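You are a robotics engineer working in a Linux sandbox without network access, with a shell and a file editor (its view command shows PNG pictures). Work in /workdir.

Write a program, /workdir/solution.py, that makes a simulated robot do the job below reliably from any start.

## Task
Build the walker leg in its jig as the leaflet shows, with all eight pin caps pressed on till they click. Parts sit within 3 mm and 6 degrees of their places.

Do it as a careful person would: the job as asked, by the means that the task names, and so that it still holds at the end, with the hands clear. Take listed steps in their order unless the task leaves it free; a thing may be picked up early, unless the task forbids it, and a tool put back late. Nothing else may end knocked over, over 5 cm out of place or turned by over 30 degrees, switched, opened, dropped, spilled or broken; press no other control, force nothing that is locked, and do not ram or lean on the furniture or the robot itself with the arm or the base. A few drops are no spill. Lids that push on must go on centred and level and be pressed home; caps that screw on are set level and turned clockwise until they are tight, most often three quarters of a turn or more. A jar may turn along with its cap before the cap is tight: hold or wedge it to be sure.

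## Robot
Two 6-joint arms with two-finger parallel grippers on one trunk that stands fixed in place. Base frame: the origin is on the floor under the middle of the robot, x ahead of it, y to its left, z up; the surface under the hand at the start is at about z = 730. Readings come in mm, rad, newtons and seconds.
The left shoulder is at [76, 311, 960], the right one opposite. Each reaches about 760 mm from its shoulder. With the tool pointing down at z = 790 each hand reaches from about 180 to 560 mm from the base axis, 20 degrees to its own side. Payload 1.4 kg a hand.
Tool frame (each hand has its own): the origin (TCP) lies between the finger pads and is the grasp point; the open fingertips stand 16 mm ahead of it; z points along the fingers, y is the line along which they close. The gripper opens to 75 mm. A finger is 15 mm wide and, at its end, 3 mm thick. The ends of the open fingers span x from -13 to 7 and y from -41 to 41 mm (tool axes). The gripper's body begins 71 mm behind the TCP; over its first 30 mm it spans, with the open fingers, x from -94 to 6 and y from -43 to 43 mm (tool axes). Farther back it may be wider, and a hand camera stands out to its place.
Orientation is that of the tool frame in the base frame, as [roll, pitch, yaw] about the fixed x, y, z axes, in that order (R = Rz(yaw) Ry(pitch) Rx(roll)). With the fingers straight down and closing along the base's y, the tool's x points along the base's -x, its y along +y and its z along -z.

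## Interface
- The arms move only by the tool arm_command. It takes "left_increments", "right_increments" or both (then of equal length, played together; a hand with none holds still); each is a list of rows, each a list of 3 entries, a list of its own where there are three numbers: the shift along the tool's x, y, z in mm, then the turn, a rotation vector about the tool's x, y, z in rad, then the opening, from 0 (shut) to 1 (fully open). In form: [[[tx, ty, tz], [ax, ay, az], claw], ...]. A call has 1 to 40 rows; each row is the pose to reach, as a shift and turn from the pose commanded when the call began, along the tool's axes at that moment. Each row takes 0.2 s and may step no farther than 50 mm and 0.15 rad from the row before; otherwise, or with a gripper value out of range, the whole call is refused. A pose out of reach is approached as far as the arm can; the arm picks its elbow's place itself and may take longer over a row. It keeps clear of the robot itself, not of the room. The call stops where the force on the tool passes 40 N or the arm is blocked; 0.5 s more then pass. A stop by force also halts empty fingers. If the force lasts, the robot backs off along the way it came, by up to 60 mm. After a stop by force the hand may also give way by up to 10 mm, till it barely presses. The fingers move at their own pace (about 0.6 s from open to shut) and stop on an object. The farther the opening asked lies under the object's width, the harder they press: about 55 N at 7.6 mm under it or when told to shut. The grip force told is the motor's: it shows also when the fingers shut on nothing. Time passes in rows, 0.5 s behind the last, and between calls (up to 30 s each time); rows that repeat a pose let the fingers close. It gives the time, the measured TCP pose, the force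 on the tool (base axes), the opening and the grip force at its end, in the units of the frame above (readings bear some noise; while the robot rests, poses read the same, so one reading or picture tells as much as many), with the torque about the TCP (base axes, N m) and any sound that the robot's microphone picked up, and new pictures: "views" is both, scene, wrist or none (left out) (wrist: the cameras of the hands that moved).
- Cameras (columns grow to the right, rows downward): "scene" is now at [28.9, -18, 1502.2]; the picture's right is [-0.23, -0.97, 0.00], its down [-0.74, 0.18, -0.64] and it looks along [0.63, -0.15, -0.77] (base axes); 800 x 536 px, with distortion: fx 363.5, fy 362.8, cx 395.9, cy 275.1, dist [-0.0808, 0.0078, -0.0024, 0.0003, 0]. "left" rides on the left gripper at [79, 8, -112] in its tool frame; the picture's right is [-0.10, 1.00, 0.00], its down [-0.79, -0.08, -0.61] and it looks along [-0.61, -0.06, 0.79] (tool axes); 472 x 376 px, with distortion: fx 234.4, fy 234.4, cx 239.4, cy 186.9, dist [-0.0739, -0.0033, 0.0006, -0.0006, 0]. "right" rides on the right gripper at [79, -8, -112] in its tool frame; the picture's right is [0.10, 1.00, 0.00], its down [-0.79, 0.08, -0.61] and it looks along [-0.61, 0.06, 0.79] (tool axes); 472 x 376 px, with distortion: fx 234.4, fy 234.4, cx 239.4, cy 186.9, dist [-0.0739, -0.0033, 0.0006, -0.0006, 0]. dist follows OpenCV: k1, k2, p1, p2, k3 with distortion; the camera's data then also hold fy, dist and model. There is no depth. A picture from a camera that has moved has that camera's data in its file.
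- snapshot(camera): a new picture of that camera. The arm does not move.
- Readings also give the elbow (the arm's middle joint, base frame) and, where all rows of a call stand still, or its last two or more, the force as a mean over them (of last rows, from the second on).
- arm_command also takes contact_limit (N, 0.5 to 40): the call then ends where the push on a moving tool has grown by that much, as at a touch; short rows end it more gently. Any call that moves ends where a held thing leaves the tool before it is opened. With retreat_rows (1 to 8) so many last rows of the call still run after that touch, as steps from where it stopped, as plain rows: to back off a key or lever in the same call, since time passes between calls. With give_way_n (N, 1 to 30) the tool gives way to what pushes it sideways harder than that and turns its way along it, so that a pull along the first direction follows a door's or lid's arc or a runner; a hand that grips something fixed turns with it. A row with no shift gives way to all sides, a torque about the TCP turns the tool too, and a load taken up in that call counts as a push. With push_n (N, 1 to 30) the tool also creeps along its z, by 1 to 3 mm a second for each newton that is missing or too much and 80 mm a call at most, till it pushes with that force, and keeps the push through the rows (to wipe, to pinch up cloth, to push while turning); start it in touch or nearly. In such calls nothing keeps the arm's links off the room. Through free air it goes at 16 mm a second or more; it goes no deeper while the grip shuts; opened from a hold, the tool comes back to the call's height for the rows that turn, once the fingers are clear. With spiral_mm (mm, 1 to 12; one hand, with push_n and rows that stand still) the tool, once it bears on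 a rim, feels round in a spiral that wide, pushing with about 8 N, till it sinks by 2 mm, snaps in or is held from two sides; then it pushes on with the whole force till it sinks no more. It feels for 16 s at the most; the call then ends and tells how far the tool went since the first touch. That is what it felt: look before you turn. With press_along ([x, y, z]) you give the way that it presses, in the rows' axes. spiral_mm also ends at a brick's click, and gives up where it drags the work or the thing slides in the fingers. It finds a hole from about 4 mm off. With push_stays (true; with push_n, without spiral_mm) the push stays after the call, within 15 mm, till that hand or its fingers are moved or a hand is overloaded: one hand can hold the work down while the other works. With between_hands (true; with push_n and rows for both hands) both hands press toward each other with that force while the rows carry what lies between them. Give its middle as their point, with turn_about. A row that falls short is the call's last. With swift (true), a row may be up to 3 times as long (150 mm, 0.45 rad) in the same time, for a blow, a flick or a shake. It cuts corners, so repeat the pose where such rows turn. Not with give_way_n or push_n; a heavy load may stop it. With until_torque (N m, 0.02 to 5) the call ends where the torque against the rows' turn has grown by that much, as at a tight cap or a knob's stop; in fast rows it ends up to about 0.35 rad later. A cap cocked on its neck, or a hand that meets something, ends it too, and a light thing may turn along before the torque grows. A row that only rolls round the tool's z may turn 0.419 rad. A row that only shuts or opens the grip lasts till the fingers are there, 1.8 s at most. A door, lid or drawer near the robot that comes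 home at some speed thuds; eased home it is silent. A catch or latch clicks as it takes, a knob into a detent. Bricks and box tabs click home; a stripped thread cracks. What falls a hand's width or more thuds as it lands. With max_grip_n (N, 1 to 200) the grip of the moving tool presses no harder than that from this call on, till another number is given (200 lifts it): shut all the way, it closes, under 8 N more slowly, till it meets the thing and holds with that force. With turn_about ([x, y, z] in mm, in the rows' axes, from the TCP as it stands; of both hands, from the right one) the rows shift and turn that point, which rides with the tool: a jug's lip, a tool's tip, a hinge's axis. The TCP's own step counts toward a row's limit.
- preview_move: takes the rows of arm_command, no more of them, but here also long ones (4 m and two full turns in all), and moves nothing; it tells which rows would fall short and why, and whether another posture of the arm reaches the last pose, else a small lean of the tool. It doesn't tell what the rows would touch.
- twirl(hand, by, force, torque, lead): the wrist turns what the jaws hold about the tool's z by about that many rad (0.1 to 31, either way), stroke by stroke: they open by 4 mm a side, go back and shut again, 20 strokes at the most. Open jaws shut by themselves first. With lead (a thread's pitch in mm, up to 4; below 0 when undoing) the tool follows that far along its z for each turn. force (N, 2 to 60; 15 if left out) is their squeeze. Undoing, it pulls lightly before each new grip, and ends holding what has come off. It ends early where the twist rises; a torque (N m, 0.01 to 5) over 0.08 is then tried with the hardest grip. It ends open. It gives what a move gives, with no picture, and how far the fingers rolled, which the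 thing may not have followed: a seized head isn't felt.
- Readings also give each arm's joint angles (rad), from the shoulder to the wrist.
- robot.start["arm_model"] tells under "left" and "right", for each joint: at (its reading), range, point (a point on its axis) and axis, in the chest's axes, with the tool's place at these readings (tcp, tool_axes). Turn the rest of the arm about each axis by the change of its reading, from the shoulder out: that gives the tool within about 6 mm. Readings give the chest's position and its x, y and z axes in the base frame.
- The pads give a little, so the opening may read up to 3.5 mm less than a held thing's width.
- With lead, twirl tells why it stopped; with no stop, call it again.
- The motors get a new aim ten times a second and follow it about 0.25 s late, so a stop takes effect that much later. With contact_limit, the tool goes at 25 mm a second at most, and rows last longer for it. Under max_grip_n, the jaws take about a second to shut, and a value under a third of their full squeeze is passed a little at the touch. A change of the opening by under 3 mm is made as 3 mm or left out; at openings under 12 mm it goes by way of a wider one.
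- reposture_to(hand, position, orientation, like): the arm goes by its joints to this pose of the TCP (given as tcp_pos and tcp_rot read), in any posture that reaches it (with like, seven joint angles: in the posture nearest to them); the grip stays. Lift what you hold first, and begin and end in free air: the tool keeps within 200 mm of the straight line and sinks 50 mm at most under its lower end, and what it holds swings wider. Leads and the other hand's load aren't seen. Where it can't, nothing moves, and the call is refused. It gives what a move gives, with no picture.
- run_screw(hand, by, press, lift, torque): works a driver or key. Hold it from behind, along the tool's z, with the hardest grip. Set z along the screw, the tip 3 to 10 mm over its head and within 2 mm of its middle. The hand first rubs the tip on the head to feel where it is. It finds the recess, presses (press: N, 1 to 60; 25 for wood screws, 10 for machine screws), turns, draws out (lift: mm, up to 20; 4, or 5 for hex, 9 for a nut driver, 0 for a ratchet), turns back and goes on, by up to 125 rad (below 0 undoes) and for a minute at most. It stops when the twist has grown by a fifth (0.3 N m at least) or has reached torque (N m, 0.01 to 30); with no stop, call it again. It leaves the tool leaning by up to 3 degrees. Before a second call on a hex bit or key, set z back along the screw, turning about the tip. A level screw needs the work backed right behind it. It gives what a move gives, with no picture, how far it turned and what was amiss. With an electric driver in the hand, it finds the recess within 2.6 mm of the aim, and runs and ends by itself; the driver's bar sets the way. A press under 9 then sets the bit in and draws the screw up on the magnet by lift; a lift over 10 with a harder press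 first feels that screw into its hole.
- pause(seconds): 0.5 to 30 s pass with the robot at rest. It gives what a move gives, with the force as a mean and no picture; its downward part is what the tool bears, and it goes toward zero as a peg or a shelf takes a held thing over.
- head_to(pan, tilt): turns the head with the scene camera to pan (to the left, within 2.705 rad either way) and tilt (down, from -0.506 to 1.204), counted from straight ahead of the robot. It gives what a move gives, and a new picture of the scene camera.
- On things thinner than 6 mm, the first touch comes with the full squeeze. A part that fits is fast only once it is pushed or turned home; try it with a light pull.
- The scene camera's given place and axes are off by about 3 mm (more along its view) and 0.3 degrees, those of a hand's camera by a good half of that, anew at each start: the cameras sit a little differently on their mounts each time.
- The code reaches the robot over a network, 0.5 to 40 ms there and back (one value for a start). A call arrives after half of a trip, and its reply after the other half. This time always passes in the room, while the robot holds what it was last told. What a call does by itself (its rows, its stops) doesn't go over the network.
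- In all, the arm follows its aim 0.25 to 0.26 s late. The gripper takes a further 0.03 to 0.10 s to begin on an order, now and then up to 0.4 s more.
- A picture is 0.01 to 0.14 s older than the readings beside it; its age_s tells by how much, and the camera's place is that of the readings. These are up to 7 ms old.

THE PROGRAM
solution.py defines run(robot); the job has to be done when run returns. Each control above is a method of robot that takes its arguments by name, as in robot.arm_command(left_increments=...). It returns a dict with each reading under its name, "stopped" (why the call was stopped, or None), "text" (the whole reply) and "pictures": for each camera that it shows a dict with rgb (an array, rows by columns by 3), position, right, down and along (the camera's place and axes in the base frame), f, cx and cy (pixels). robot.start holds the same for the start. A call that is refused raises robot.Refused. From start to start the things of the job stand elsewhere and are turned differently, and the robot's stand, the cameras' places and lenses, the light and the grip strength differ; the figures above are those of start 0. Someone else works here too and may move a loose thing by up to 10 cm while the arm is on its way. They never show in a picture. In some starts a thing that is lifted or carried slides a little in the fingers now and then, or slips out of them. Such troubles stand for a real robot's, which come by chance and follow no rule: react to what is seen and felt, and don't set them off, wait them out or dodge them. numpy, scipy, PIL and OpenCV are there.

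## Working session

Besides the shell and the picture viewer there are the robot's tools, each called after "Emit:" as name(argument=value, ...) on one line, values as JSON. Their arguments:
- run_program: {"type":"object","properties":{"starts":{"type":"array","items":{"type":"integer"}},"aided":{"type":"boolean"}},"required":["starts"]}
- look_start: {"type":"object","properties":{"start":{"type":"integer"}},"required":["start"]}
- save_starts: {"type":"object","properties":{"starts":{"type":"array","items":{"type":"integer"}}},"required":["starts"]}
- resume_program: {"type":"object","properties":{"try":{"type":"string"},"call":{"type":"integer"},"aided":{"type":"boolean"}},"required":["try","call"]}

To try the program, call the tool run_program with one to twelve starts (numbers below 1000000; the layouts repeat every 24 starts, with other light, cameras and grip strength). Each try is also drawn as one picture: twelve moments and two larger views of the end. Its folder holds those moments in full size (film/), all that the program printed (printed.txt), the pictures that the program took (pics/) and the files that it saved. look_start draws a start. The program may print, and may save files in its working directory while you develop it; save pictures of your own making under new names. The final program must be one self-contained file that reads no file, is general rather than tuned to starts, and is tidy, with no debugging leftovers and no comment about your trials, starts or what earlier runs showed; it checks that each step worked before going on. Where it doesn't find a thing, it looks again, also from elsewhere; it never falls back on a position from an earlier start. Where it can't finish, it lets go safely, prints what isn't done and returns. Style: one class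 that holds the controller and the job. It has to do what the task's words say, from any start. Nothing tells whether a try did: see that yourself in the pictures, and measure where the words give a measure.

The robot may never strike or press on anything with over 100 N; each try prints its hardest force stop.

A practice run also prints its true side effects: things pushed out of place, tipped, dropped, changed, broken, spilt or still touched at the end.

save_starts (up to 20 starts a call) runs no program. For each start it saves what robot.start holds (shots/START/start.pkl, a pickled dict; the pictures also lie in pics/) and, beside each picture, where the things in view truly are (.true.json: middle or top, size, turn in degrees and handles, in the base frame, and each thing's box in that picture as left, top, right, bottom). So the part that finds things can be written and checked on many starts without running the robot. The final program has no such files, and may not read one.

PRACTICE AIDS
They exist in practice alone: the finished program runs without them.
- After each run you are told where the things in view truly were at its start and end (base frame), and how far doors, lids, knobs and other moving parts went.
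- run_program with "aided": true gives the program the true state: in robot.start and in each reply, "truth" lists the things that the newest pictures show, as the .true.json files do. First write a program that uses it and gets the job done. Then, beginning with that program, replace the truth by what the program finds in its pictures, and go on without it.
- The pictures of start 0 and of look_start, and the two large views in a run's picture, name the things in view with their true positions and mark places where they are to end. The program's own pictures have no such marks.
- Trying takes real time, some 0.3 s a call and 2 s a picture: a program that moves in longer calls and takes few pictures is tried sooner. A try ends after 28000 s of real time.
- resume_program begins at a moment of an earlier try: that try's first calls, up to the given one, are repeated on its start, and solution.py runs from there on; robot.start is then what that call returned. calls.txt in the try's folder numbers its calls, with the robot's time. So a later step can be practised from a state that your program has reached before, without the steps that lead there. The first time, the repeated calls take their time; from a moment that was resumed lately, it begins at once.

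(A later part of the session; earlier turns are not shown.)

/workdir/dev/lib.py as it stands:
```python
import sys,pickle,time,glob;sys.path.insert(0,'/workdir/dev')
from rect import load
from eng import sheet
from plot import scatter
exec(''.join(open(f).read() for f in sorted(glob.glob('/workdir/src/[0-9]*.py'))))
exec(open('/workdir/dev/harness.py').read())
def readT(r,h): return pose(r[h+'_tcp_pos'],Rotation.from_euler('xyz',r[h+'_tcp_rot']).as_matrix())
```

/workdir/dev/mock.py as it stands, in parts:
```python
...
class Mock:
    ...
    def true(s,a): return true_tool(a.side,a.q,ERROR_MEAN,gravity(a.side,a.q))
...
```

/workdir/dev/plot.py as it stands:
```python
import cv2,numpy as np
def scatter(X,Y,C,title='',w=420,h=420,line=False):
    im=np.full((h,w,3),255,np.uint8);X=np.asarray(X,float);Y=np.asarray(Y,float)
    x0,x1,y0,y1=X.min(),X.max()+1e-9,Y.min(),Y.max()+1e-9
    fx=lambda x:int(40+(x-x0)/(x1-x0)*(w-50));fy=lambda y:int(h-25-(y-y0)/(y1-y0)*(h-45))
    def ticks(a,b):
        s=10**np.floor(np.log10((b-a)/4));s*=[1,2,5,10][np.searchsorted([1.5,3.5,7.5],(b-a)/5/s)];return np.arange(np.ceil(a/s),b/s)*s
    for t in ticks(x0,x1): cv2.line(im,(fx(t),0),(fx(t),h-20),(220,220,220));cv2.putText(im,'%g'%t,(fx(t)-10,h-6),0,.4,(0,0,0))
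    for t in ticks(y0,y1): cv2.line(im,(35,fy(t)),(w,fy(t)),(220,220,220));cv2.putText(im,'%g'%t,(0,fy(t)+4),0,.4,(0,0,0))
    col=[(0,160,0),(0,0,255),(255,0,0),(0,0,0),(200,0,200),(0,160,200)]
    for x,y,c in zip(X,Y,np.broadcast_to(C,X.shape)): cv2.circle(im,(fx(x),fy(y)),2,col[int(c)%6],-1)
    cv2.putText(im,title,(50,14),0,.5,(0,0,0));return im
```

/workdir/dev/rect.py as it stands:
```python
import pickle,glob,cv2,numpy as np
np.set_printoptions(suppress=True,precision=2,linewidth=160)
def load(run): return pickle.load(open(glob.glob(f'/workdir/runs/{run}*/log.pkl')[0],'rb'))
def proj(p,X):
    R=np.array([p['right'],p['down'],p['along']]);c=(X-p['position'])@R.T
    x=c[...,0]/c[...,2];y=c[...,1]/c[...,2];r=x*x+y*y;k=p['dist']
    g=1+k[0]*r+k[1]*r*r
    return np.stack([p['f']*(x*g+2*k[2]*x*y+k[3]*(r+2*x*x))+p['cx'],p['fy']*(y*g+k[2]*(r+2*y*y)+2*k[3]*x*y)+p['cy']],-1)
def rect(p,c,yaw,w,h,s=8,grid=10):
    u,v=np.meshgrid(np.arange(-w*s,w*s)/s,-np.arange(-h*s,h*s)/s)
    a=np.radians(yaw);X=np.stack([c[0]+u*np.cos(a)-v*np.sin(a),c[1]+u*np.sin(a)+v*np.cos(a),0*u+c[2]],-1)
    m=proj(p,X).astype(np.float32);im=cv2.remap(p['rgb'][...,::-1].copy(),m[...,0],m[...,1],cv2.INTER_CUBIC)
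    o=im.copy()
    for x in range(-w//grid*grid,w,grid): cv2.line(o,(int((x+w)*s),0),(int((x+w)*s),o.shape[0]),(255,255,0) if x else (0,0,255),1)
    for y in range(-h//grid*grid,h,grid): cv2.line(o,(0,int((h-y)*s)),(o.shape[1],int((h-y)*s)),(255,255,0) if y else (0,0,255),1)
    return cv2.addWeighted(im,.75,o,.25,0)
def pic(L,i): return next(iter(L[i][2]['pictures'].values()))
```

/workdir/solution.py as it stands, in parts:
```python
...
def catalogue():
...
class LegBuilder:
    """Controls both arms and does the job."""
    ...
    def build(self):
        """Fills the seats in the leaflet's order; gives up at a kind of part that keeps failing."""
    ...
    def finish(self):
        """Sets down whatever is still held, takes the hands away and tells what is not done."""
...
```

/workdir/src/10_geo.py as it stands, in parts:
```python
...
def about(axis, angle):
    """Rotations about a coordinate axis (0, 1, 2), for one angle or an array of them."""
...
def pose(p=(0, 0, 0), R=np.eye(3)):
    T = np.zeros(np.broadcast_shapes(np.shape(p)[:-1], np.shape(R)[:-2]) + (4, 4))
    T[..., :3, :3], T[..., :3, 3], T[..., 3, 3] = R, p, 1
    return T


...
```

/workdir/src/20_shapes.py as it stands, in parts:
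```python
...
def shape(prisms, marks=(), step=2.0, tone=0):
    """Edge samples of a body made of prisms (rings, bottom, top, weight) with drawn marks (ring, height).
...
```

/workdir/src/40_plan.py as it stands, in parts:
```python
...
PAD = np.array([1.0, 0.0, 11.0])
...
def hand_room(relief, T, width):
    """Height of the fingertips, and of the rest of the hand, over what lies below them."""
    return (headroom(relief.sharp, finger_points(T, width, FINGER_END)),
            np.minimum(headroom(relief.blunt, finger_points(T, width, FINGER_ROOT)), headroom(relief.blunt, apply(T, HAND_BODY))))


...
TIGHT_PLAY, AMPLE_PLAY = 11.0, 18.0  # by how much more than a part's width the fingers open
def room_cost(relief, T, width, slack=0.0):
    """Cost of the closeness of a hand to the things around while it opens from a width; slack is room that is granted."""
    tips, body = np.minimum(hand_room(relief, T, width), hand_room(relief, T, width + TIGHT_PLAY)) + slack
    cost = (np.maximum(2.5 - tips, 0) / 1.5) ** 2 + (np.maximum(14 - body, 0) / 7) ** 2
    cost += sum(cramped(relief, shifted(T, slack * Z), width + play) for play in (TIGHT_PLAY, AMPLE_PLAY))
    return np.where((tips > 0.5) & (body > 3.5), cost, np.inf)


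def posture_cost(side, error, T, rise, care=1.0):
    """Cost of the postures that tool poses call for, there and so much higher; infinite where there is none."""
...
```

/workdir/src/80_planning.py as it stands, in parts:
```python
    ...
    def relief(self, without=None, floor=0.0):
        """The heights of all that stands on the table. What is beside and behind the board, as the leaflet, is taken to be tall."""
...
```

View /tmp/m.png

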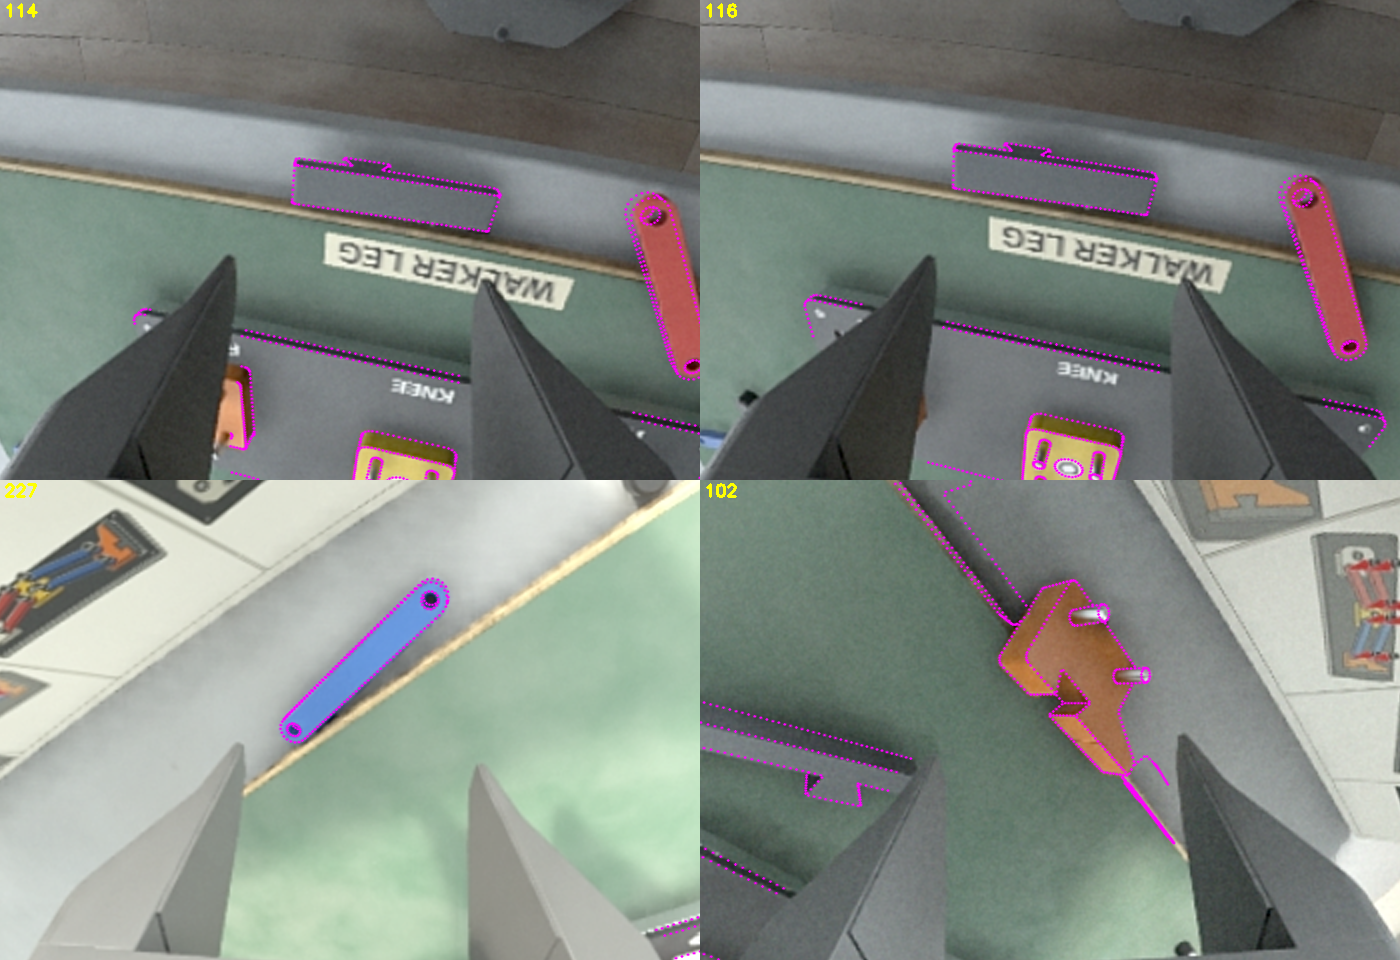

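```bash
cd /workdir && cat > dev/replay.py <<'E'
# python3 dev/replay.py 020_start31 114 [more calls]: replays a run with its own code; saves the builder's state before the first plan/call after each index
import sys,pickle,os,cv2,copy
d=sys.argv[1]; stops=sorted(int(a) for a in sys.argv[2:])
os.makedirs('/tmp/rp',exist_ok=True); os.chdir('/tmp/rp')
G={'__name__':'sol'}; exec(open(f'/workdir/runs/{d}/solution.py').read(),G)
L,V=pickle.load(open(f'/workdir/runs/{d}/log.pkl','rb'))
def dec(r):
    return dict(r,pictures={c:dict(p,rgb=cv2.imdecode(p['rgb'],1)) for c,p in r['pictures'].items()}) if r.get('pictures') else r
class Done(BaseException): pass
class R:
    Refused=type('Refused',(Exception,),{})
    def __init__(s): s.start=dec(L[0][2]); s.log=[0]; s.views={}
    def __getattr__(s,name):
        def f(**k):
            i=len(s.log)
            if stops and i>stops[0]:
                st={k:v for k,v in b.__dict__.items() if k not in('robot',)}
                pickle.dump(st,open(f'/workdir/runs/{d}/state{stops.pop(0)}.pkl','wb'))
                if not stops: raise Done
            assert L[i][0]==name,(i,name,L[i][0]); s.log.append(0); return dec(L[i][2])
        return f
b=G['LegBuilder'](R())
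try: b.build(); b.finish()
except Done: pass
E
cat >> dev/lib.py <<'E'
def state(d,i):
    b=LegBuilder.__new__(LegBuilder); b.__dict__.update(pickle.load(open(f'/workdir/runs/{d}/state{i}.pkl','rb'))); b.kinds=catalogue()
    for t in b.loose+[a.held for a in b.arms if a.held]: t.kind=b.kinds[t.kind.name]
    b.log=lambda *a:print(a[0]); return b
E
(python3 dev/replay.py 020_start31 114 & python3 dev/replay.py 020_start43 87 102 ; wait; python3 dev/replay.py 020_start38 217 & python3 dev/replay.py 020_start33 182; wait) 2>&1 | tail; ls runs/020*/state*; grep -n "sole" runs/020_start44/dbg.txt | cut -c1-170 | sed -n 1,60p
```

```text
runs/020_start31/state114.pkl
runs/020_start33/state182.pkl
runs/020_start38/state217.pkl
runs/020_start43/state102.pkl
runs/020_start43/state87.pkl
1:3 survey cap[ 452. -378.]1.14 cap[ 656. -302.]1.14 cap[ 612. -172.]1.13 cap[ 356. -392.]1.13 cap[ 596. -218.]1.12 cap[ 460. -208.]1.11 cap[ 462. -274.]1.10 cap[592. -82
62:131 stock sole [594. -78.] jig 0.58 n718 chi1: sole[596. -86.]0.44/0 
63:134 stock sole [596. -86.] jig 0.63 n333 chi3: sole[597. -86.]0.52/0 cap[ 620. -177.]0.59/0 sole[597. -86.]0.52/0 
64:134 PICK sole [597. -86.] right cost 6.5 lean 23 w 20 seat 
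69:142 SETBACK the fingers met something beside the sole 
70:144 stock sole [597. -86.] jig 0.60 n370 chi4: sole[597. -85.]0.51/0 sole[597. -86.]0.50/0 
71:144 PICK sole [597. -85.] right cost 9.1 lean 22 w 20 seat 
76:152 SETBACK the fingers met something beside the sole 
77:154 stock sole [ 306. -246.] jig 0.73 n53 chi0: cap[ 365. -193.]0.46/0 
78:156 stock sole [597. -85.] jig 0.55 n337 chi3: sole[597. -86.]0.48/0 cap[ 620. -177.]0.57/0 sole[597. -86.]0.47/0 
79:156 PICK sole [597. -86.] right cost 11.5 lean 22 w 20 seat 
84:164 SETBACK the fingers met something beside the sole 
85:167 stock sole [326. 108.] jig 0.64 n561 chi9: shin[347. 111.]0.59/89 cap[359.  80.]0.30/90 
86:169 survey cap[ 452. -379.]1.14 cap[ 654. -303.]1.14 cap[ 594. -219.]1.13 cap[ 356. -393.]1.13 cap[ 460. -209.]1.11 cap[ 462. -273.]1.11 cap[594. -83.]1.10 shin[380. -
87:171 stock sole [326. 109.] jig 0.65 n546 chi3: shin[347. 111.]0.68/89 
88:174 stock sole [ 304. -245.] jig 0.68 n207 chi2: cap[ 366. -192.]0.40/0 
89:176 stock sole [ 316. -439.] jig 0.66 n187 chi2: cap[ 366. -407.]0.73/0 cap[ 310. -419.]0.33/0 
90:178 stock sole [ 612. -199.] jig 0.52 n288 chi0: cap[ 620. -177.]0.66/0 cap[ 602. -225.]0.65/0 
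91:180 stock sole [597. -86.] jig 0.61 n462 chi3: sole[597. -85.]0.49/0 sole[597. -86.]0.48/0 
92:180 PICK sole [597. -85.] right cost 14.0 lean 22 w 20 seat 
97:188 SETBACK the fingers met something beside the sole 
98:190 survey cap[ 452. -379.]1.14 cap[ 654. -303.]1.13 cap[ 356. -393.]1.13 cap[ 460. -209.]1.11 cap[ 462. -275.]1.11 cap[594. -81.]1.10 cap[580. -43.]1.01 shin[380. -39
99:192 stock sole [ 306. -245.] jig 0.71 n381 chi1: cap[ 365. -193.]0.60/0 
100:195 stock sole [326. 109.] jig 0.65 n558 chi3: shin[347. 110.]0.70/89 
101:198 stock sole [ 316. -439.] jig 0.67 n189 chi3: cap[ 366. -407.]0.74/0 cap[ 366. -407.]0.74/0 cap[ 309. -420.]0.32/0 
102:200 stock sole [ 612. -199.] jig 0.50 n296 chi2: cap[ 621. -177.]0.67/0 cap[ 602. -225.]0.62/0 
103:202 stock sole [597. -85.] jig 0.60 n468 chi2: sole[597. -85.]0.48/0 sole[597. -85.]0.47/0 
104:202 PICK sole [597. -85.] right cost 16.5 lean 22 w 20 seat 
109:210 SETBACK the fingers met something beside the sole 
110:212 survey cap[ 452. -379.]1.14 cap[ 654. -303.]1.13 cap[ 356. -393.]1.13 cap[ 460. -209.]1.12 cap[ 462. -275.]1.11 cap[594. -81.]1.11 cap[580. -43.]1.05 shin[380. -3
111:214 stock sole [ 306. -245.] jig 0.72 n393 chi0: cap[ 365. -192.]0.60/0 
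112:217 stock sole [326. 109.] jig 0.65 n558 chi4: shin[347. 110.]0.67/89 
113:220 stock sole [ 316. -439.] jig 0.69 n197 chi1: cap[ 365. -407.]0.76/0 cap[ 365. -407.]0.76/0 cap[ 310. -421.]0.34/0 
114:222 stock sole [ 612. -199.] jig 0.48 n296 chi1: cap[ 621. -177.]0.66/0 cap[ 602. -225.]0.63/0 
115:224 stock sole [597. -85.] jig 0.60 n453 chi13: sole[597. -86.]0.44/0 
116:224 PICK sole [597. -86.] left cost 16.9 lean 45 w 9 LAY 
122:238 survey cap[ 452. -378.]1.14 cap[ 656. -302.]1.13 cap[ 356. -392.]1.13 cap[ 460. -208.]1.12 cap[ 462. -274.]1.11 cap[594. -82.]1.09 sole[596. -78.]0.99 shin[380. -
123:240 stock sole [326. 108.] jig 0.64 n589 chi6: shin[347. 111.]0.69/89 sole[321.   9.]0.31/0 
124:243 stock sole [ 304. -244.] jig 0.70 n188 chi1: cap[ 364. -192.]0.35/89 
125:245 stock sole [ 316. -438.] jig 0.65 n165 chi0: cap[ 366. -407.]0.75/0 
126:247 stock sole [ 612. -200.] jig 0.50 n387 chi3: cap[ 620. -177.]0.64/0 cap[ 602. -225.]0.66/0 
127:249 stock sole [596. -78.] jig 0.61 n456 chi7: sole[597. -84.]0.50/0 
128:249 PICK sole [597. -84.] right cost 18.9 lean 23 w 20 seat 
133:257 SETBACK the fingers met something beside the sole 
134:260 survey cap[ 654. -303.]1.14 cap[ 452. -379.]1.14 cap[ 356. -393.]1.13 cap[ 460. -209.]1.11 cap[ 462. -275.]1.11 cap[592. -79.]1.08 shin[380. -39.]0.94 cap[580. -4
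135:262 stock sole [ 306. -245.] jig 0.72 n376 chi1: cap[ 365. -192.]0.63/0 
136:265 stock sole [328. 109.] jig 0.63 n592 chi2: shin[347. 110.]0.66/89 sole[321.  22.]0.32/0 sole[321.  48.]0.32/0 
137:268 stock sole [ 316. -439.] jig 0.66 n191 chi1: cap[ 366. -407.]0.73/0 cap[ 365. -407.]0.72/0 cap[ 309. -421.]0.31/0 
138:270 stock sole [ 612. -199.] jig 0.51 n278 chi0: cap[ 602. -225.]0.67/0 cap[ 620. -177.]0.67/0 
139:272 stock sole [597. -84.] jig 0.62 n459 chi9: sole[598. -84.]0.52/0 sole[597. -84.]0.51/0 
140:272 PICK sole [598. -84.] left cost 19.4 lean 45 w 9 LAY 
146:284 SETBACK the sole is not in the fingers as it should be 
147:286 survey cap[ 654. -303.]1.14 cap[ 452. -379.]1.14 cap[ 356. -393.]1.13 cap[ 460. -209.]1.11 cap[ 462. -275.]1.11 sole[600. -83.]1.00 shin[380. -39.]0.94 cap[582. -
148:288 stock sole [328. 109.] jig 0.63 n588 chi1: shin[347. 111.]0.67/89 sole[321.  33.]0.31/0 
149:291 stock sole [ 306. -245.] jig 0.71 n189 chi1: cap[ 365. -192.]0.40/0 
150:293 stock sole [ 316. -439.] jig 0.67 n175 chi1: cap[ 367. -407.]0.75/0 cap[ 366. -407.]0.73/0 
151:295 stock sole [ 612. -199.] jig 0.51 n274 chi0: cap[ 602. -225.]0.65/0 cap[ 620. -177.]0.66/0 
152:297 stock sole [600. -83.] jig 0.62 n447 chi2: sole[601. -85.]0.49/0 
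153:297 PICK sole [601. -85.] right cost 21.0 lean 23 w 20 seat 
161:317 stock sole [ 520. -260.] jig 0.70 n301 chi2: sole[ 522. -262.]0.55/0 cap[ 467. -281.]0.57/0 cap[ 602. -225.]0.73/0 sole[ 522. -262.]0.55/0 
```

```bash
cd /workdir && sed -n '64,69p;116,121p;140,146p;153,160p' runs/020_start44/dbg.txt | cut -c1-170; python3 dev/vw.py 020_start44 134 138 140 232 sc=2 cols=2 crop=60,20,410,260; python3 - <<'E'
import json,glob
for s in range(24):
    f=glob.glob(f'/workdir/shots/{s}/**/*scene*.true.json',recursive=True)[0]
    d=json.load(open(f)); d=d if isinstance(d,list) else d.get('things',d)
    print(s,' '.join('%s(%d,%d,%d y%d t%d)'%(t['name'].split()[-1 if t['name'] in('foot sole','pin cap') else 0],*t['centre'],t['yaw'],t['tilt']) for t in d if (t['tilt']>3 or t['foot_top_z'][0]<740 ) ))
E
```

```text
134 PICK sole [597. -86.] right cost 6.5 lean 23 w 20 seat 
137   refind 0.54 [0.9 0.7 -1.1|-0.20 -0.00 -0.00]
139   refind 0.51 [0.6 0.2 -0.1|0.03 0.09 0.12]
140   at 18 [1.4 0.7 4.9|0.16 -0.52 -0.21]
141   at 18 [5.1 1.7 4.9|0.25 -1.09 -0.25]
142 SETBACK the fingers met something beside the sole 
224 PICK sole [597. -86.] left cost 16.9 lean 45 w 9 LAY 
228   refind 0.54 [1.8 0.2 -0.9|0.16 -0.03 0.09]
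230   refind 0.48 [1.2 -1.5 0.0|-0.15 -0.03 -0.13]
231   at 18 [0.0 -1.1 -2.6|0.08 -0.23 0.01]
232 width 15.8 of 8.6 
235 SETBACK stopped in row 4 (left hand): the force on the tool passed its limit at 40 N (the readings are from after the stop); the commanded pose is now the measured on
272 PICK sole [598. -84.] left cost 19.4 lean 45 w 9 LAY 
276   refind 0.66 [2.9 -0.8 0.3|0.05 0.01 0.15]
278   refind 0.56 [1.1 -2.6 0.5|-0.10 -0.14 0.07]
279   at 18 [0.4 -0.6 2.5|-0.10 -0.01 -0.11]
280   at 18 [-0.1 -0.3 0.1|-0.13 0.06 -0.08]
281 width 15.6 of 8.6 
284 SETBACK the sole is not in the fingers as it should be 
297 PICK sole [601. -85.] right cost 21.0 lean 23 w 20 seat 
300   refind 0.49 [0.5 1.4 -0.5|0.02 0.06 0.03]
302   refind 0.50 [0.3 -0.5 -0.2|0.12 0.09 0.08]
303   at 18 [2.4 -1.9 3.0|0.09 0.12 -0.08]
304   at 18 [2.6 -1.2 2.5|0.03 -0.15 -0.15]
307   slid? 0.47 -> 0.50 [-1.2 -0.3 2.3|1.29 2.41 -0.76]
307   grip 0.47 w 17.5 [-0.2 -1.7 0.4|0.31 0.95 -1.47]
307 LAY [ 520. -260.  744.] cost 6.8 
0 knee(649,297,756 y85 t24)
1 cap(311,-230,736 y-179 t0) green(480,10,736 y-90 t0)
2 hip(701,57,755 y175 t24) foot(359,55,754 y180 t33) shin(693,-304,745 y-143 t15) cap(377,-408,736 y112 t0)
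3 knee(596,293,757 y-35 t21) foot(266,220,758 y-32 t21) cap(262,-309,736 y-1 t0)
4 hip(479,281,753 y-101 t16) cap(259,-368,736 y177 t0) cap(331,-459,736 y-52 t0)
5 thigh(426,277,743 y-72 t12)
6 hip(515,326,754 y179 t19) foot(652,0,754 y-7 t24) thigh(291,252,734 y87 t180)
7 hip(564,325,755 y31 t15) knee(424,320,756 y41 t18) sole(255,-67,738 y87 t90) shin(256,258,740 y-102 t23) cap(601,-131,736 y-11 t0)
8 knee(473,429,754 y-156 t15) shin(561,-136,734 y-89 t180)
9 knee(602,204,755 y-124 t17) sole(604,-230,739 y4 t90)
10 shin(466,268,744 y50 t14) cap(306,-456,736 y-51 t0) cap(354,-453,736 y124 t0) cap(452,-458,736 y63 t0)
11 hip(514,327,754 y170 t16) shin(410,-400,741 y169 t28) cap(652,-42,736 y-83 t0)
12 shin(303,319,737 y-86 t90) cap(472,-348,736 y-80 t0)
13 hip(615,383,752 y94 t17)
14 thigh(548,325,741 y154 t19) shin(604,-46,734 y96 t0) cap(600,-176,736 y-168 t0) cap(603,-241,736 y-172 t0)
15 hip(328,319,756 y137 t18)
16 knee(537,382,753 y131 t13) thigh(257,122,734 y-98 t0) shin(349,361,746 y125 t16) cap(261,-31,736 y16 t0) cap(410,-358,736 y43 t0)
17 hip(619,428,753 y87 t19) thigh(314,42,744 y-55 t21) cap(655,-46,736 y-111 t0) cap(311,-205,736 y52 t0)
18 hip(474,320,756 y156 t18)
19 foot(653,14,753 y-176 t28) shin(315,-177,744 y107 t29) cap(316,-399,736 y-28 t0)
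20 foot(713,274,752 y-12 t25) shin(353,110,737 y84 t90) cap(370,-406,736 y-29 t0)
21 shin(308,262,737 y-91 t90) shin(648,-76,742 y-101 t31) cap(444,-360,736 y-95 t0)
22 hip(500,227,754 y-152 t16) cap(354,-510,736 y158 t0) cap(576,-206,737 y-116 t86)
23 knee(599,343,756 y67 t20) thigh(594,4,744 y112 t29)
```

View /tmp/m.png

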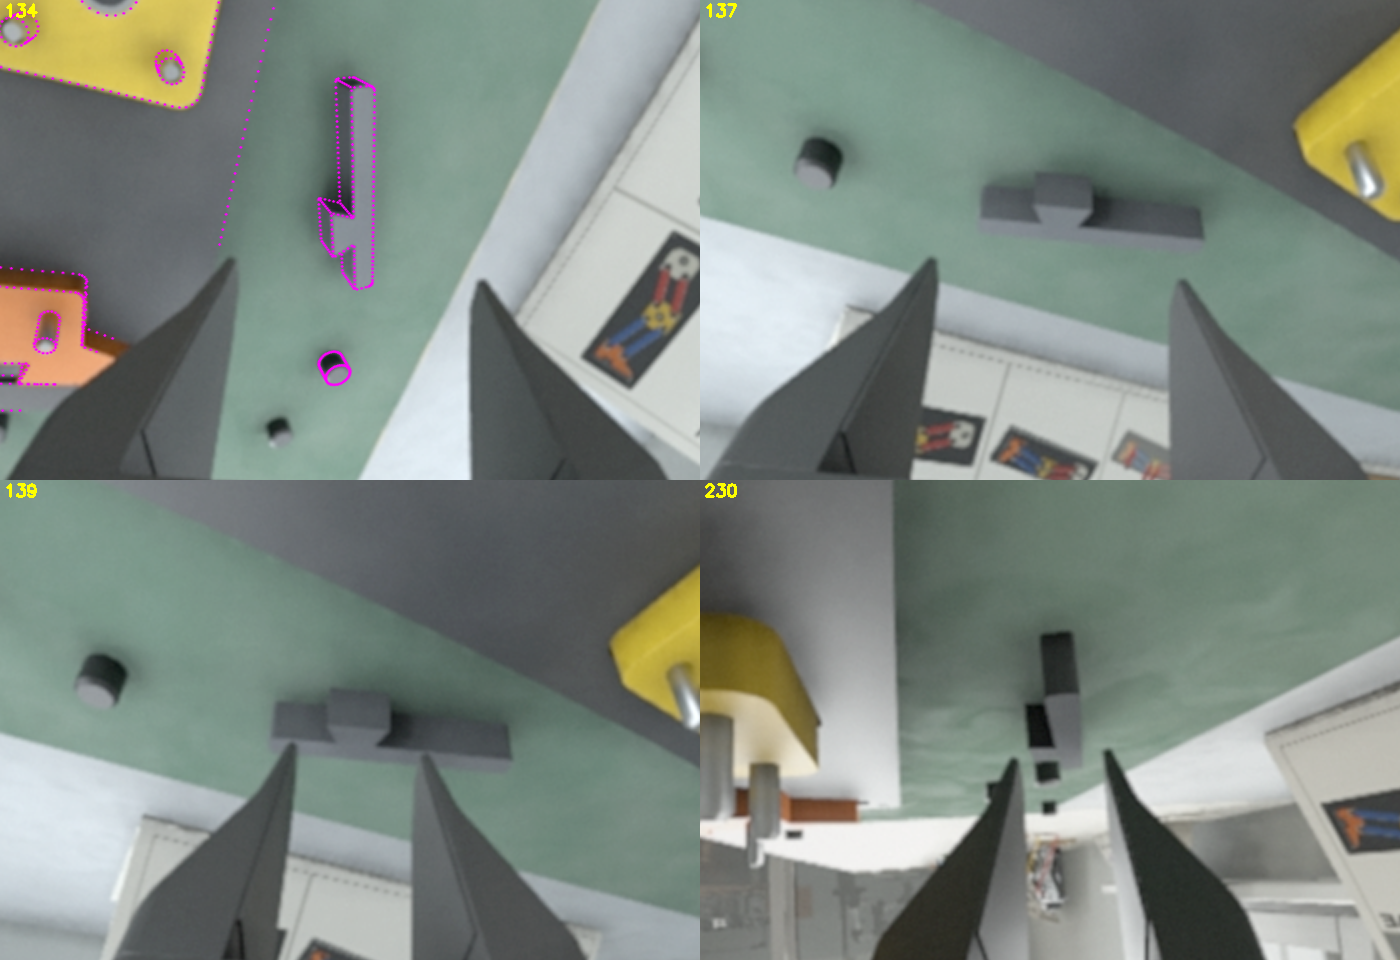

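```bash
cd /workdir && cat > dev/why.py <<'E'
exec(open('/workdir/dev/lib.py').read())
for d,i,name in (('020_start31',114,'sole'),('020_start38',217,'shin'),('020_start43',87,'foot'),('020_start43',102,'foot'),('020_start33',182,'sole')):
    b=state(d,i); t=max((t for t in b.loose if t.name==name),key=lambda t:t.merit); k=t.kind; rel=b.relief(t)
    print(d,name,t.T[:3,3].round(),'board',b.board[:2,3].round(),'yaw %.1f'%np.degrees(np.arctan2(b.board[1,0],b.board[0,0])),[(x.name,*x.xy.round()) for x in b.loose])
    for a in (0,-.15,.15,-.3,.3):
      for arm in b.arms:
        T=((t.T@k.symmetries)[:,None]@k.grasps@(pose(PAD,about(0,a))@pose(-PAD))); w=np.broadcast_to(k.widths,T.shape[:2]).ravel(); c=np.broadcast_to(k.costs,T.shape[:2]).ravel(); T=T.reshape(-1,4,4)
        p=posture_cost(arm.side,arm.error,T,40); ok=np.isfinite(p)
        if not ok.any(): print('  ',a,arm.name,'no posture'); continue
        T,w,c,p=T[ok],w[ok],c[ok],p[ok]
        tips,body=np.minimum(hand_room(rel,T,w),hand_room(rel,T,w+TIGHT_PLAY)); r=room_cost(rel,T,w); tot=r+p+c; j=tot.argmin()
        print('  ',a,arm.name,'postures',ok.sum(),'tips ok',(tips>.5).sum(),'body ok',(body>3.5).sum(),'both',np.isfinite(r).sum(),'best %.1f (p %.1f r %.1f c %.1f) w %.0f lean %.0f'%(tot[j],p[j],r[j],c[j],w[j],np.degrees(np.arccos(-T[j,2,2]))),'max min %.1f'%np.minimum(tips,body-3).max())
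E
python3 dev/why.py; python3 - <<'E'
import json,glob
for s in range(24):
    for f in glob.glob(f'/workdir/shots/{s}/**/*.true.json',recursive=True):
        d=json.load(open(f)); d=d if isinstance(d,list) else d.get('things',d)
        for t in d:
            if 'leaflet' in t['name'] or 'board' in t['name']: print(s,t['name'],t['centre'],t['size'],t['yaw'],t['tilt'],t['foot_top_z'])
E
```

```text
020_start31 sole [264. -68. 738.] board [432. -35.] yaw 90.0 [('thigh', np.float64(274.0), np.float64(54.0)), ('sole', np.float64(256.0), np.float64(-69.0))]
   0 left postures 416 tips ok 16 body ok 338 both 15 best 3.9 (p 1.0 r 0.2 c 2.7) w 16 lean 3 max min 3.3
   0 right postures 551 tips ok 27 body ok 413 both 25 best 3.5 (p 0.5 r 0.2 c 2.8) w 16 lean 3 max min 3.5
   -0.15 left postures 409 tips ok 47 body ok 348 both 44 best 4.4 (p 1.5 r 0.4 c 2.5) w 20 lean 8 max min 5.2
   -0.15 right postures 533 tips ok 36 body ok 397 both 34 best 3.7 (p 0.1 r 0.0 c 3.7) w 16 lean 10 max min 6.0
   0.15 left postures 412 tips ok 21 body ok 308 both 20 best 2.9 (p 0.1 r 0.0 c 2.7) w 16 lean 9 max min 4.7
   0.15 right postures 617 tips ok 65 body ok 407 both 57 best 4.8 (p 2.7 r 0.1 c 2.0) w 16 lean 9 max min 5.2
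   -0.3 left postures 42 tips ok 6 body ok 30 both 3 best 4.9 (p 1.7 r 0.8 c 2.5) w 20 lean 9 max min 1.2
   -0.3 right postures 526 tips ok 39 body ok 370 both 34 best 4.6 (p 0.2 r 2.3 c 2.0) w 16 lean 18 max min 4.8
   0.3 left postures 391 tips ok 27 body ok 269 both 24 best 4.7 (p 0.3 r 2.3 c 2.2) w 16 lean 18 max min 5.7
   0.3 right postures 322 tips ok 13 body ok 41 both 1 best 7.9 (p 1.6 r 2.4 c 4.0) w 16 lean 30 max min 1.6
020_start38 shin [608. -41. 729.] board [431. -36.] yaw 89.8 [('shin', np.float64(608.0), np.float64(-41.0)), ('cap', np.float64(497.0), np.float64(-330.0)), ('cap', np.float64(608.0), np.float64(-238.0)), ('cap', np.float64(597.0), np.float64(-59.0))]
   0 left postures 40 tips ok 0 body ok 0 both 0 best inf (p 6.4 r inf c 1.3) w 14 lean 60 max min -58.8
   0 right no posture
   -0.15 left postures 200 tips ok 0 body ok 60 both 0 best inf (p 3.4 r inf c 0.7) w 14 lean 53 max min -9.4
   -0.15 right postures 916 tips ok 0 body ok 0 both 0 best inf (p 2.6 r inf c 2.3) w 14 lean 53 max min -60.6
   0.15 left no posture
   0.15 right postures 564 tips ok 0 body ok 0 both 0 best inf (p 2.2 r inf c 1.9) w 14 lean 53 max min -21.7
   -0.3 left postures 392 tips ok 0 body ok 196 both 0 best inf (p 2.2 r inf c 0.9) w 14 lean 47 max min -10.2
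   -0.3 right postures 1076 tips ok 0 body ok 532 both 0 best inf (p 3.4 r inf c 2.3) w 14 lean 48 max min -7.0
   0.3 left no posture
   0.3 right postures 980 tips ok 0 body ok 784 both 0 best inf (p 2.3 r inf c 1.9) w 14 lean 54 max min -5.3
020_start43 foot [645.  18. 739.] board [478. -36.] yaw 90.3 [('foot', np.float64(648.0), np.float64(26.0)), ('sole', np.float64(551.0), np.float64(78.0))]
   0 left postures 31 tips ok 0 body ok 0 both 0 best inf (p 2.5 r inf c 0.2) w 54 lean 55 max min -17.6
   0 right postures 26 tips ok 0 body ok 0 both 0 best inf (p 3.7 r inf c 0.2) w 54 lean 55 max min -31.8
   -0.15 left postures 26 tips ok 0 body ok 0 both 0 best inf (p 3.4 r inf c 0.2) w 54 lean 56 max min -35.7
   -0.15 right postures 31 tips ok 0 body ok 0 both 0 best inf (p 2.8 r inf c 0.2) w 54 lean 56 max min -23.4
   0.15 left postures 31 tips ok 0 body ok 0 both 0 best inf (p 2.3 r inf c 0.2) w 54 lean 55 max min -9.3
   0.15 right no posture
   -0.3 left no posture
   -0.3 right postures 31 tips ok 0 body ok 0 both 0 best inf (p 2.7 r inf c 0.2) w 54 lean 58 max min -25.1
   0.3 left postures 38 tips ok 6 body ok 0 both 0 best inf (p 2.4 r inf c 0.2) w 54 lean 56 max min -8.6
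   0.3 right no posture
020_start43 foot [645.  19. 740.] board [477. -36.] yaw 89.7 [('foot', np.float64(648.0), np.float64(27.0)), ('sole', np.float64(551.0), np.float64(78.0)), ('sole', np.float64(645.0), np.float64(-71.0)), ('sole', np.float64(644.0), np.float64(106.0))]
   0 left postures 31 tips ok 0 body ok 0 both 0 best inf (p 2.4 r inf c 0.2) w 54 lean 55 max min -16.2
   0 right postures 26 tips ok 0 body ok 0 both 0 best inf (p 4.1 r inf c 0.2) w 54 lean 55 max min -31.1
   -0.15 left postures 26 tips ok 0 body ok 0 both 0 best inf (p 3.4 r inf c 0.2) w 54 lean 56 max min -34.3
   -0.15 right postures 31 tips ok 0 body ok 0 both 0 best inf (p 2.8 r inf c 0.2) w 54 lean 56 max min -21.9
   0.15 left postures 31 tips ok 0 body ok 0 both 0 best inf (p 2.3 r inf c 0.2) w 54 lean 55 max min -14.3
   0.15 right no posture
   -0.3 left no posture
   -0.3 right postures 31 tips ok 0 body ok 0 both 0 best inf (p 2.7 r inf c 0.2) w 54 lean 57 max min -22.9
   0.3 left postures 38 tips ok 6 body ok 0 both 0 best inf (p 2.4 r inf c 0.2) w 54 lean 56 max min -9.0
   0.3 right no posture
020_start33 sole [ 606. -227.  738.] board [429. -85.] yaw 90.4 [('shin', np.float64(530.0), np.float64(-41.0)), ('cap', np.float64(497.0), np.float64(-108.0)), ('cap', np.float64(452.0), np.float64(-358.0)), ('sole', np.float64(598.0), np.float64(-229.0)), ('cap', np.float64(398.0), np.float64(-368.0)), ('cap', np.float64(528.0), np.float64(-370.0)), ('cap', np.float64(357.0), np.float64(-355.0))]
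   0 left no posture
   0 right postures 90 tips ok 0 body ok 3 both 0 best inf (p 2.2 r inf c 2.3) w 20 lean 54 max min -4.4
   -0.15 left no posture
   -0.15 right postures 564 tips ok 2 body ok 338 both 2 best 5.0 (p 0.1 r 0.9 c 4.0) w 16 lean 10 max min 1.1
   0.15 left no posture
   0.15 right postures 453 tips ok 2 body ok 331 both 2 best 5.0 (p 0.2 r 1.0 c 3.9) w 16 lean 10 max min 1.0
   -0.3 left no posture
   -0.3 right postures 662 tips ok 0 body ok 386 both 0 best inf (p 2.6 r inf c 2.3) w 20 lean 59 max min -1.0
   0.3 left no posture
   0.3 right postures 545 tips ok 0 body ok 329 both 0 best inf (p 2.2 r inf c 2.3) w 20 lean 54 max min -1.0
1 green project board [480.0, 10.0, 736.0] [700.0, 320.0, 12.0] -90.0 0 [730.0, 742.0]
1 green project board [480.0, 10.0, 736.0] [700.0, 320.0, 12.0] -90.0 0 [730.0, 742.0]
1 green project board [480.0, 10.0, 736.0] [700.0, 320.0, 12.0] -90.0 0 [730.0, 742.0]
```

```bash
cd /workdir && grep -v "^[0-9]* cal\|refind\|survey\|stock" runs/020_start36/dbg.txt | cut -c1-150 | sed -n '10,75p'
```

```text
45 PICK knee [621. 304.] left cost 2.3 lean 23 w 54 seat 
51   at 18 [0.4 -0.1 0.3|-0.04 -0.16 0.05]
54   grip 0.79 w 52.7 [-1.4 -0.1 -0.7|-0.01 -0.16 0.10]
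54 SEAT [-4. 15.] cost 0.6 lean 22 
58   hover 13 jig 0.71 n322 chi10 grip 0.80 [-2.6 0.3 13.3|-0.77 1.09 0.79]
60   hover 5 jig 0.70 n320 chi7 grip 0.80 [-0.5 -1.5 5.7|-0.44 0.16 0.40]
62   pushed way 2 jig 0.71 n318 chi13 grip 0.80 [-0.3 -0.0 0.3|0.58 -0.39 -0.37]
66   judge 0.85 0.85 jig 0.55 n421 chi4 [-0.2 -0.2 -0.2|0.05 -0.19 -0.23]
66 DONE knee 
68 PICK foot [617. 109.] left cost 4.6 lean 37 w 54 seat 
74   at 18 [0.2 0.2 0.3|0.04 -0.10 -0.23]
77   grip 0.83 w 52.6 [0.5 -0.2 -0.1|0.01 0.04 -0.13]
77 SEAT [106.   2.] cost 1.6 lean 38 
81   hover 13 jig 0.75 n223 chi8 grip 0.83 [-1.0 -6.2 18.3|0.36 -0.15 0.42]
83   hover 5 jig 0.51 n210 chi1 grip 0.88 [1.4 0.3 5.5|0.42 -0.19 0.67]
85   pushed way 0 jig 0.30 n187 chi1 grip 0.85 [0.3 -0.7 0.0|-0.14 0.20 -0.65]
89   judge 0.86 0.85 jig 0.32 n248 chi20 [0.2 -2.3 0.9|0.05 -0.09 -0.87]
89 DONE foot 
123 PICK sole [587. -47.] right cost 8.4 lean 30 w 18 LAY 
129   at 18 [-0.4 -0.5 -1.4|0.05 -0.03 -0.03]
132   grip 0.59 w 16.0 [-0.4 0.1 0.3|-0.05 -0.10 0.06]
132 LAY [ 380. -240.  744.] cost 7.1 
142 PICK sole [ 385. -242.] right cost 0.8 lean 0 w 18 seat 
149   at 18 [0.8 1.3 0.8|-0.19 -0.22 -0.09]
152   grip 0.68 w 16.2 [-0.7 0.3 -0.5|-0.19 -0.12 0.50]
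152 SEAT [126.   2.] cost 0.0 lean 1 
156   hover 13 jig 0.54 n629 chi3 grip 0.70 [-0.2 0.3 13.4|-0.92 -0.22 -0.72]
158   hover 5 jig 0.54 n590 chi32 grip 0.74 [-1.3 1.0 5.3|-0.13 0.22 0.38]
160   pushed way 1 jig 0.48 n519 chi1 grip 0.73 [0.0 0.2 8.0|0.03 0.18 -0.37]
164   judge 0.79 0.72 0.63 jig 0.51 n806 chi6 [-0.5 0.1 -0.9|-0.71 0.15 -0.05]
170   poked [-0.6 -0.6 0.4|0.03 0.14 -0.20]
172   judge 0.74 0.72 0.66 jig 0.50 n818 chi16 [-0.4 0.2 3.2|-0.00 -1.81 0.05]
174   judge 0.69 0.60 0.51 jig 0.47 n981 chi16 [-0.7 0.6 -0.7|0.45 0.35 -0.03]
174 DONE sole 
177 PICK thigh [394. 340.] left cost 1.3 lean 0 w 14 seat 
183   at 18 [-0.2 0.6 -1.3|-0.10 -0.19 -0.17]
186   grip 0.75 w 13.0 [0.2 -0.1 -0.7|-0.06 -0.15 0.16]
186 SEAT [-54. -15.] cost 0.0 lean 0 
190   hover 13 jig 0.61 n391 chi15 grip 0.88 [-2.1 2.7 11.5|1.43 -0.70 0.20]
192   hover 5 jig 0.59 n377 chi6 grip 0.87 [1.4 -0.4 5.4|0.00 -0.61 -0.06]
194   pushed way 0 jig 0.65 n370 chi9 grip 0.85 [-0.3 -0.3 0.4|-0.28 0.44 -0.09]
198   judge 0.87 0.87 0.87 jig 0.53 n515 chi5 [-0.1 -0.4 0.8|-0.36 0.70 -0.07]
198 DONE thigh 
200 PICK thigh [342.  78.] left cost 1.4 lean 7 w 14 seat 
206   at 18 [-1.1 0.5 -0.3|-0.02 0.22 -0.09]
209   grip 0.84 w 12.8 [0.6 0.1 -0.3|-0.06 0.01 0.28]
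209 SEAT [-54.  19.] cost 0.1 lean 7 
213   hover 13 jig 0.66 n538 chi6 grip 0.89 [-0.7 0.7 13.6|0.79 -0.54 -0.82]
215   hover 5 jig 0.67 n541 chi16 grip 0.88 [0.9 0.2 7.1|0.40 -0.65 0.07]
217   pushed way 0 jig 0.63 n504 chi8 grip 0.86 [0.9 0.4 3.6|-0.44 0.16 0.76]
221   judge 0.88 0.88 0.76 jig 0.53 n612 chi6 [0.5 0.5 2.6|-2.02 0.01 0.95]
221 DONE thigh 
223 PICK shin [309. 320.] left cost 14.4 lean 1 w 8 LAY 
229   at 11 [-0.1 1.1 0.3|0.07 -0.02 0.15]
232   grip 0.58 w 7.0 [1.1 0.1 -0.1|0.05 -0.18 -0.15]
232 LAY [397. 239. 749.] cost 11.6 
242 PICK shin [394. 241.] left cost 1.6 lean 7 w 14 seat 
249   at 18 [0.2 0.6 -0.6|0.33 0.19 -0.14]
252   grip 0.84 w 13.0 [-0.6 -0.4 -0.8|-0.00 -0.60 0.22]
252 SEAT [ 54. -15.] cost 0.1 lean 8 
256   hover 13 jig 0.59 n477 chi9 grip 0.86 [-1.8 -1.0 9.8|1.24 -0.69 -0.69]
258   hover 5 jig 0.60 n465 chi10 grip 0.86 [0.6 -0.3 6.5|0.32 -0.37 -0.12]
260   pushed way 0 jig 0.56 n455 chi12 grip 0.87 [-0.1 0.5 4.2|0.02 0.21 0.35]
264   judge 0.91 0.90 0.90 jig 0.54 n618 chi16 [-1.9 0.5 2.4|1.30 -0.93 2.26]
270   poked [-1.0 1.1 0.7|0.53 0.19 0.16]
272   judge 0.17 0.22 0.18 jig 0.52 n939 chi8 [-0.8 0.7 6.5|1.15 -0.46 -1.40]
```

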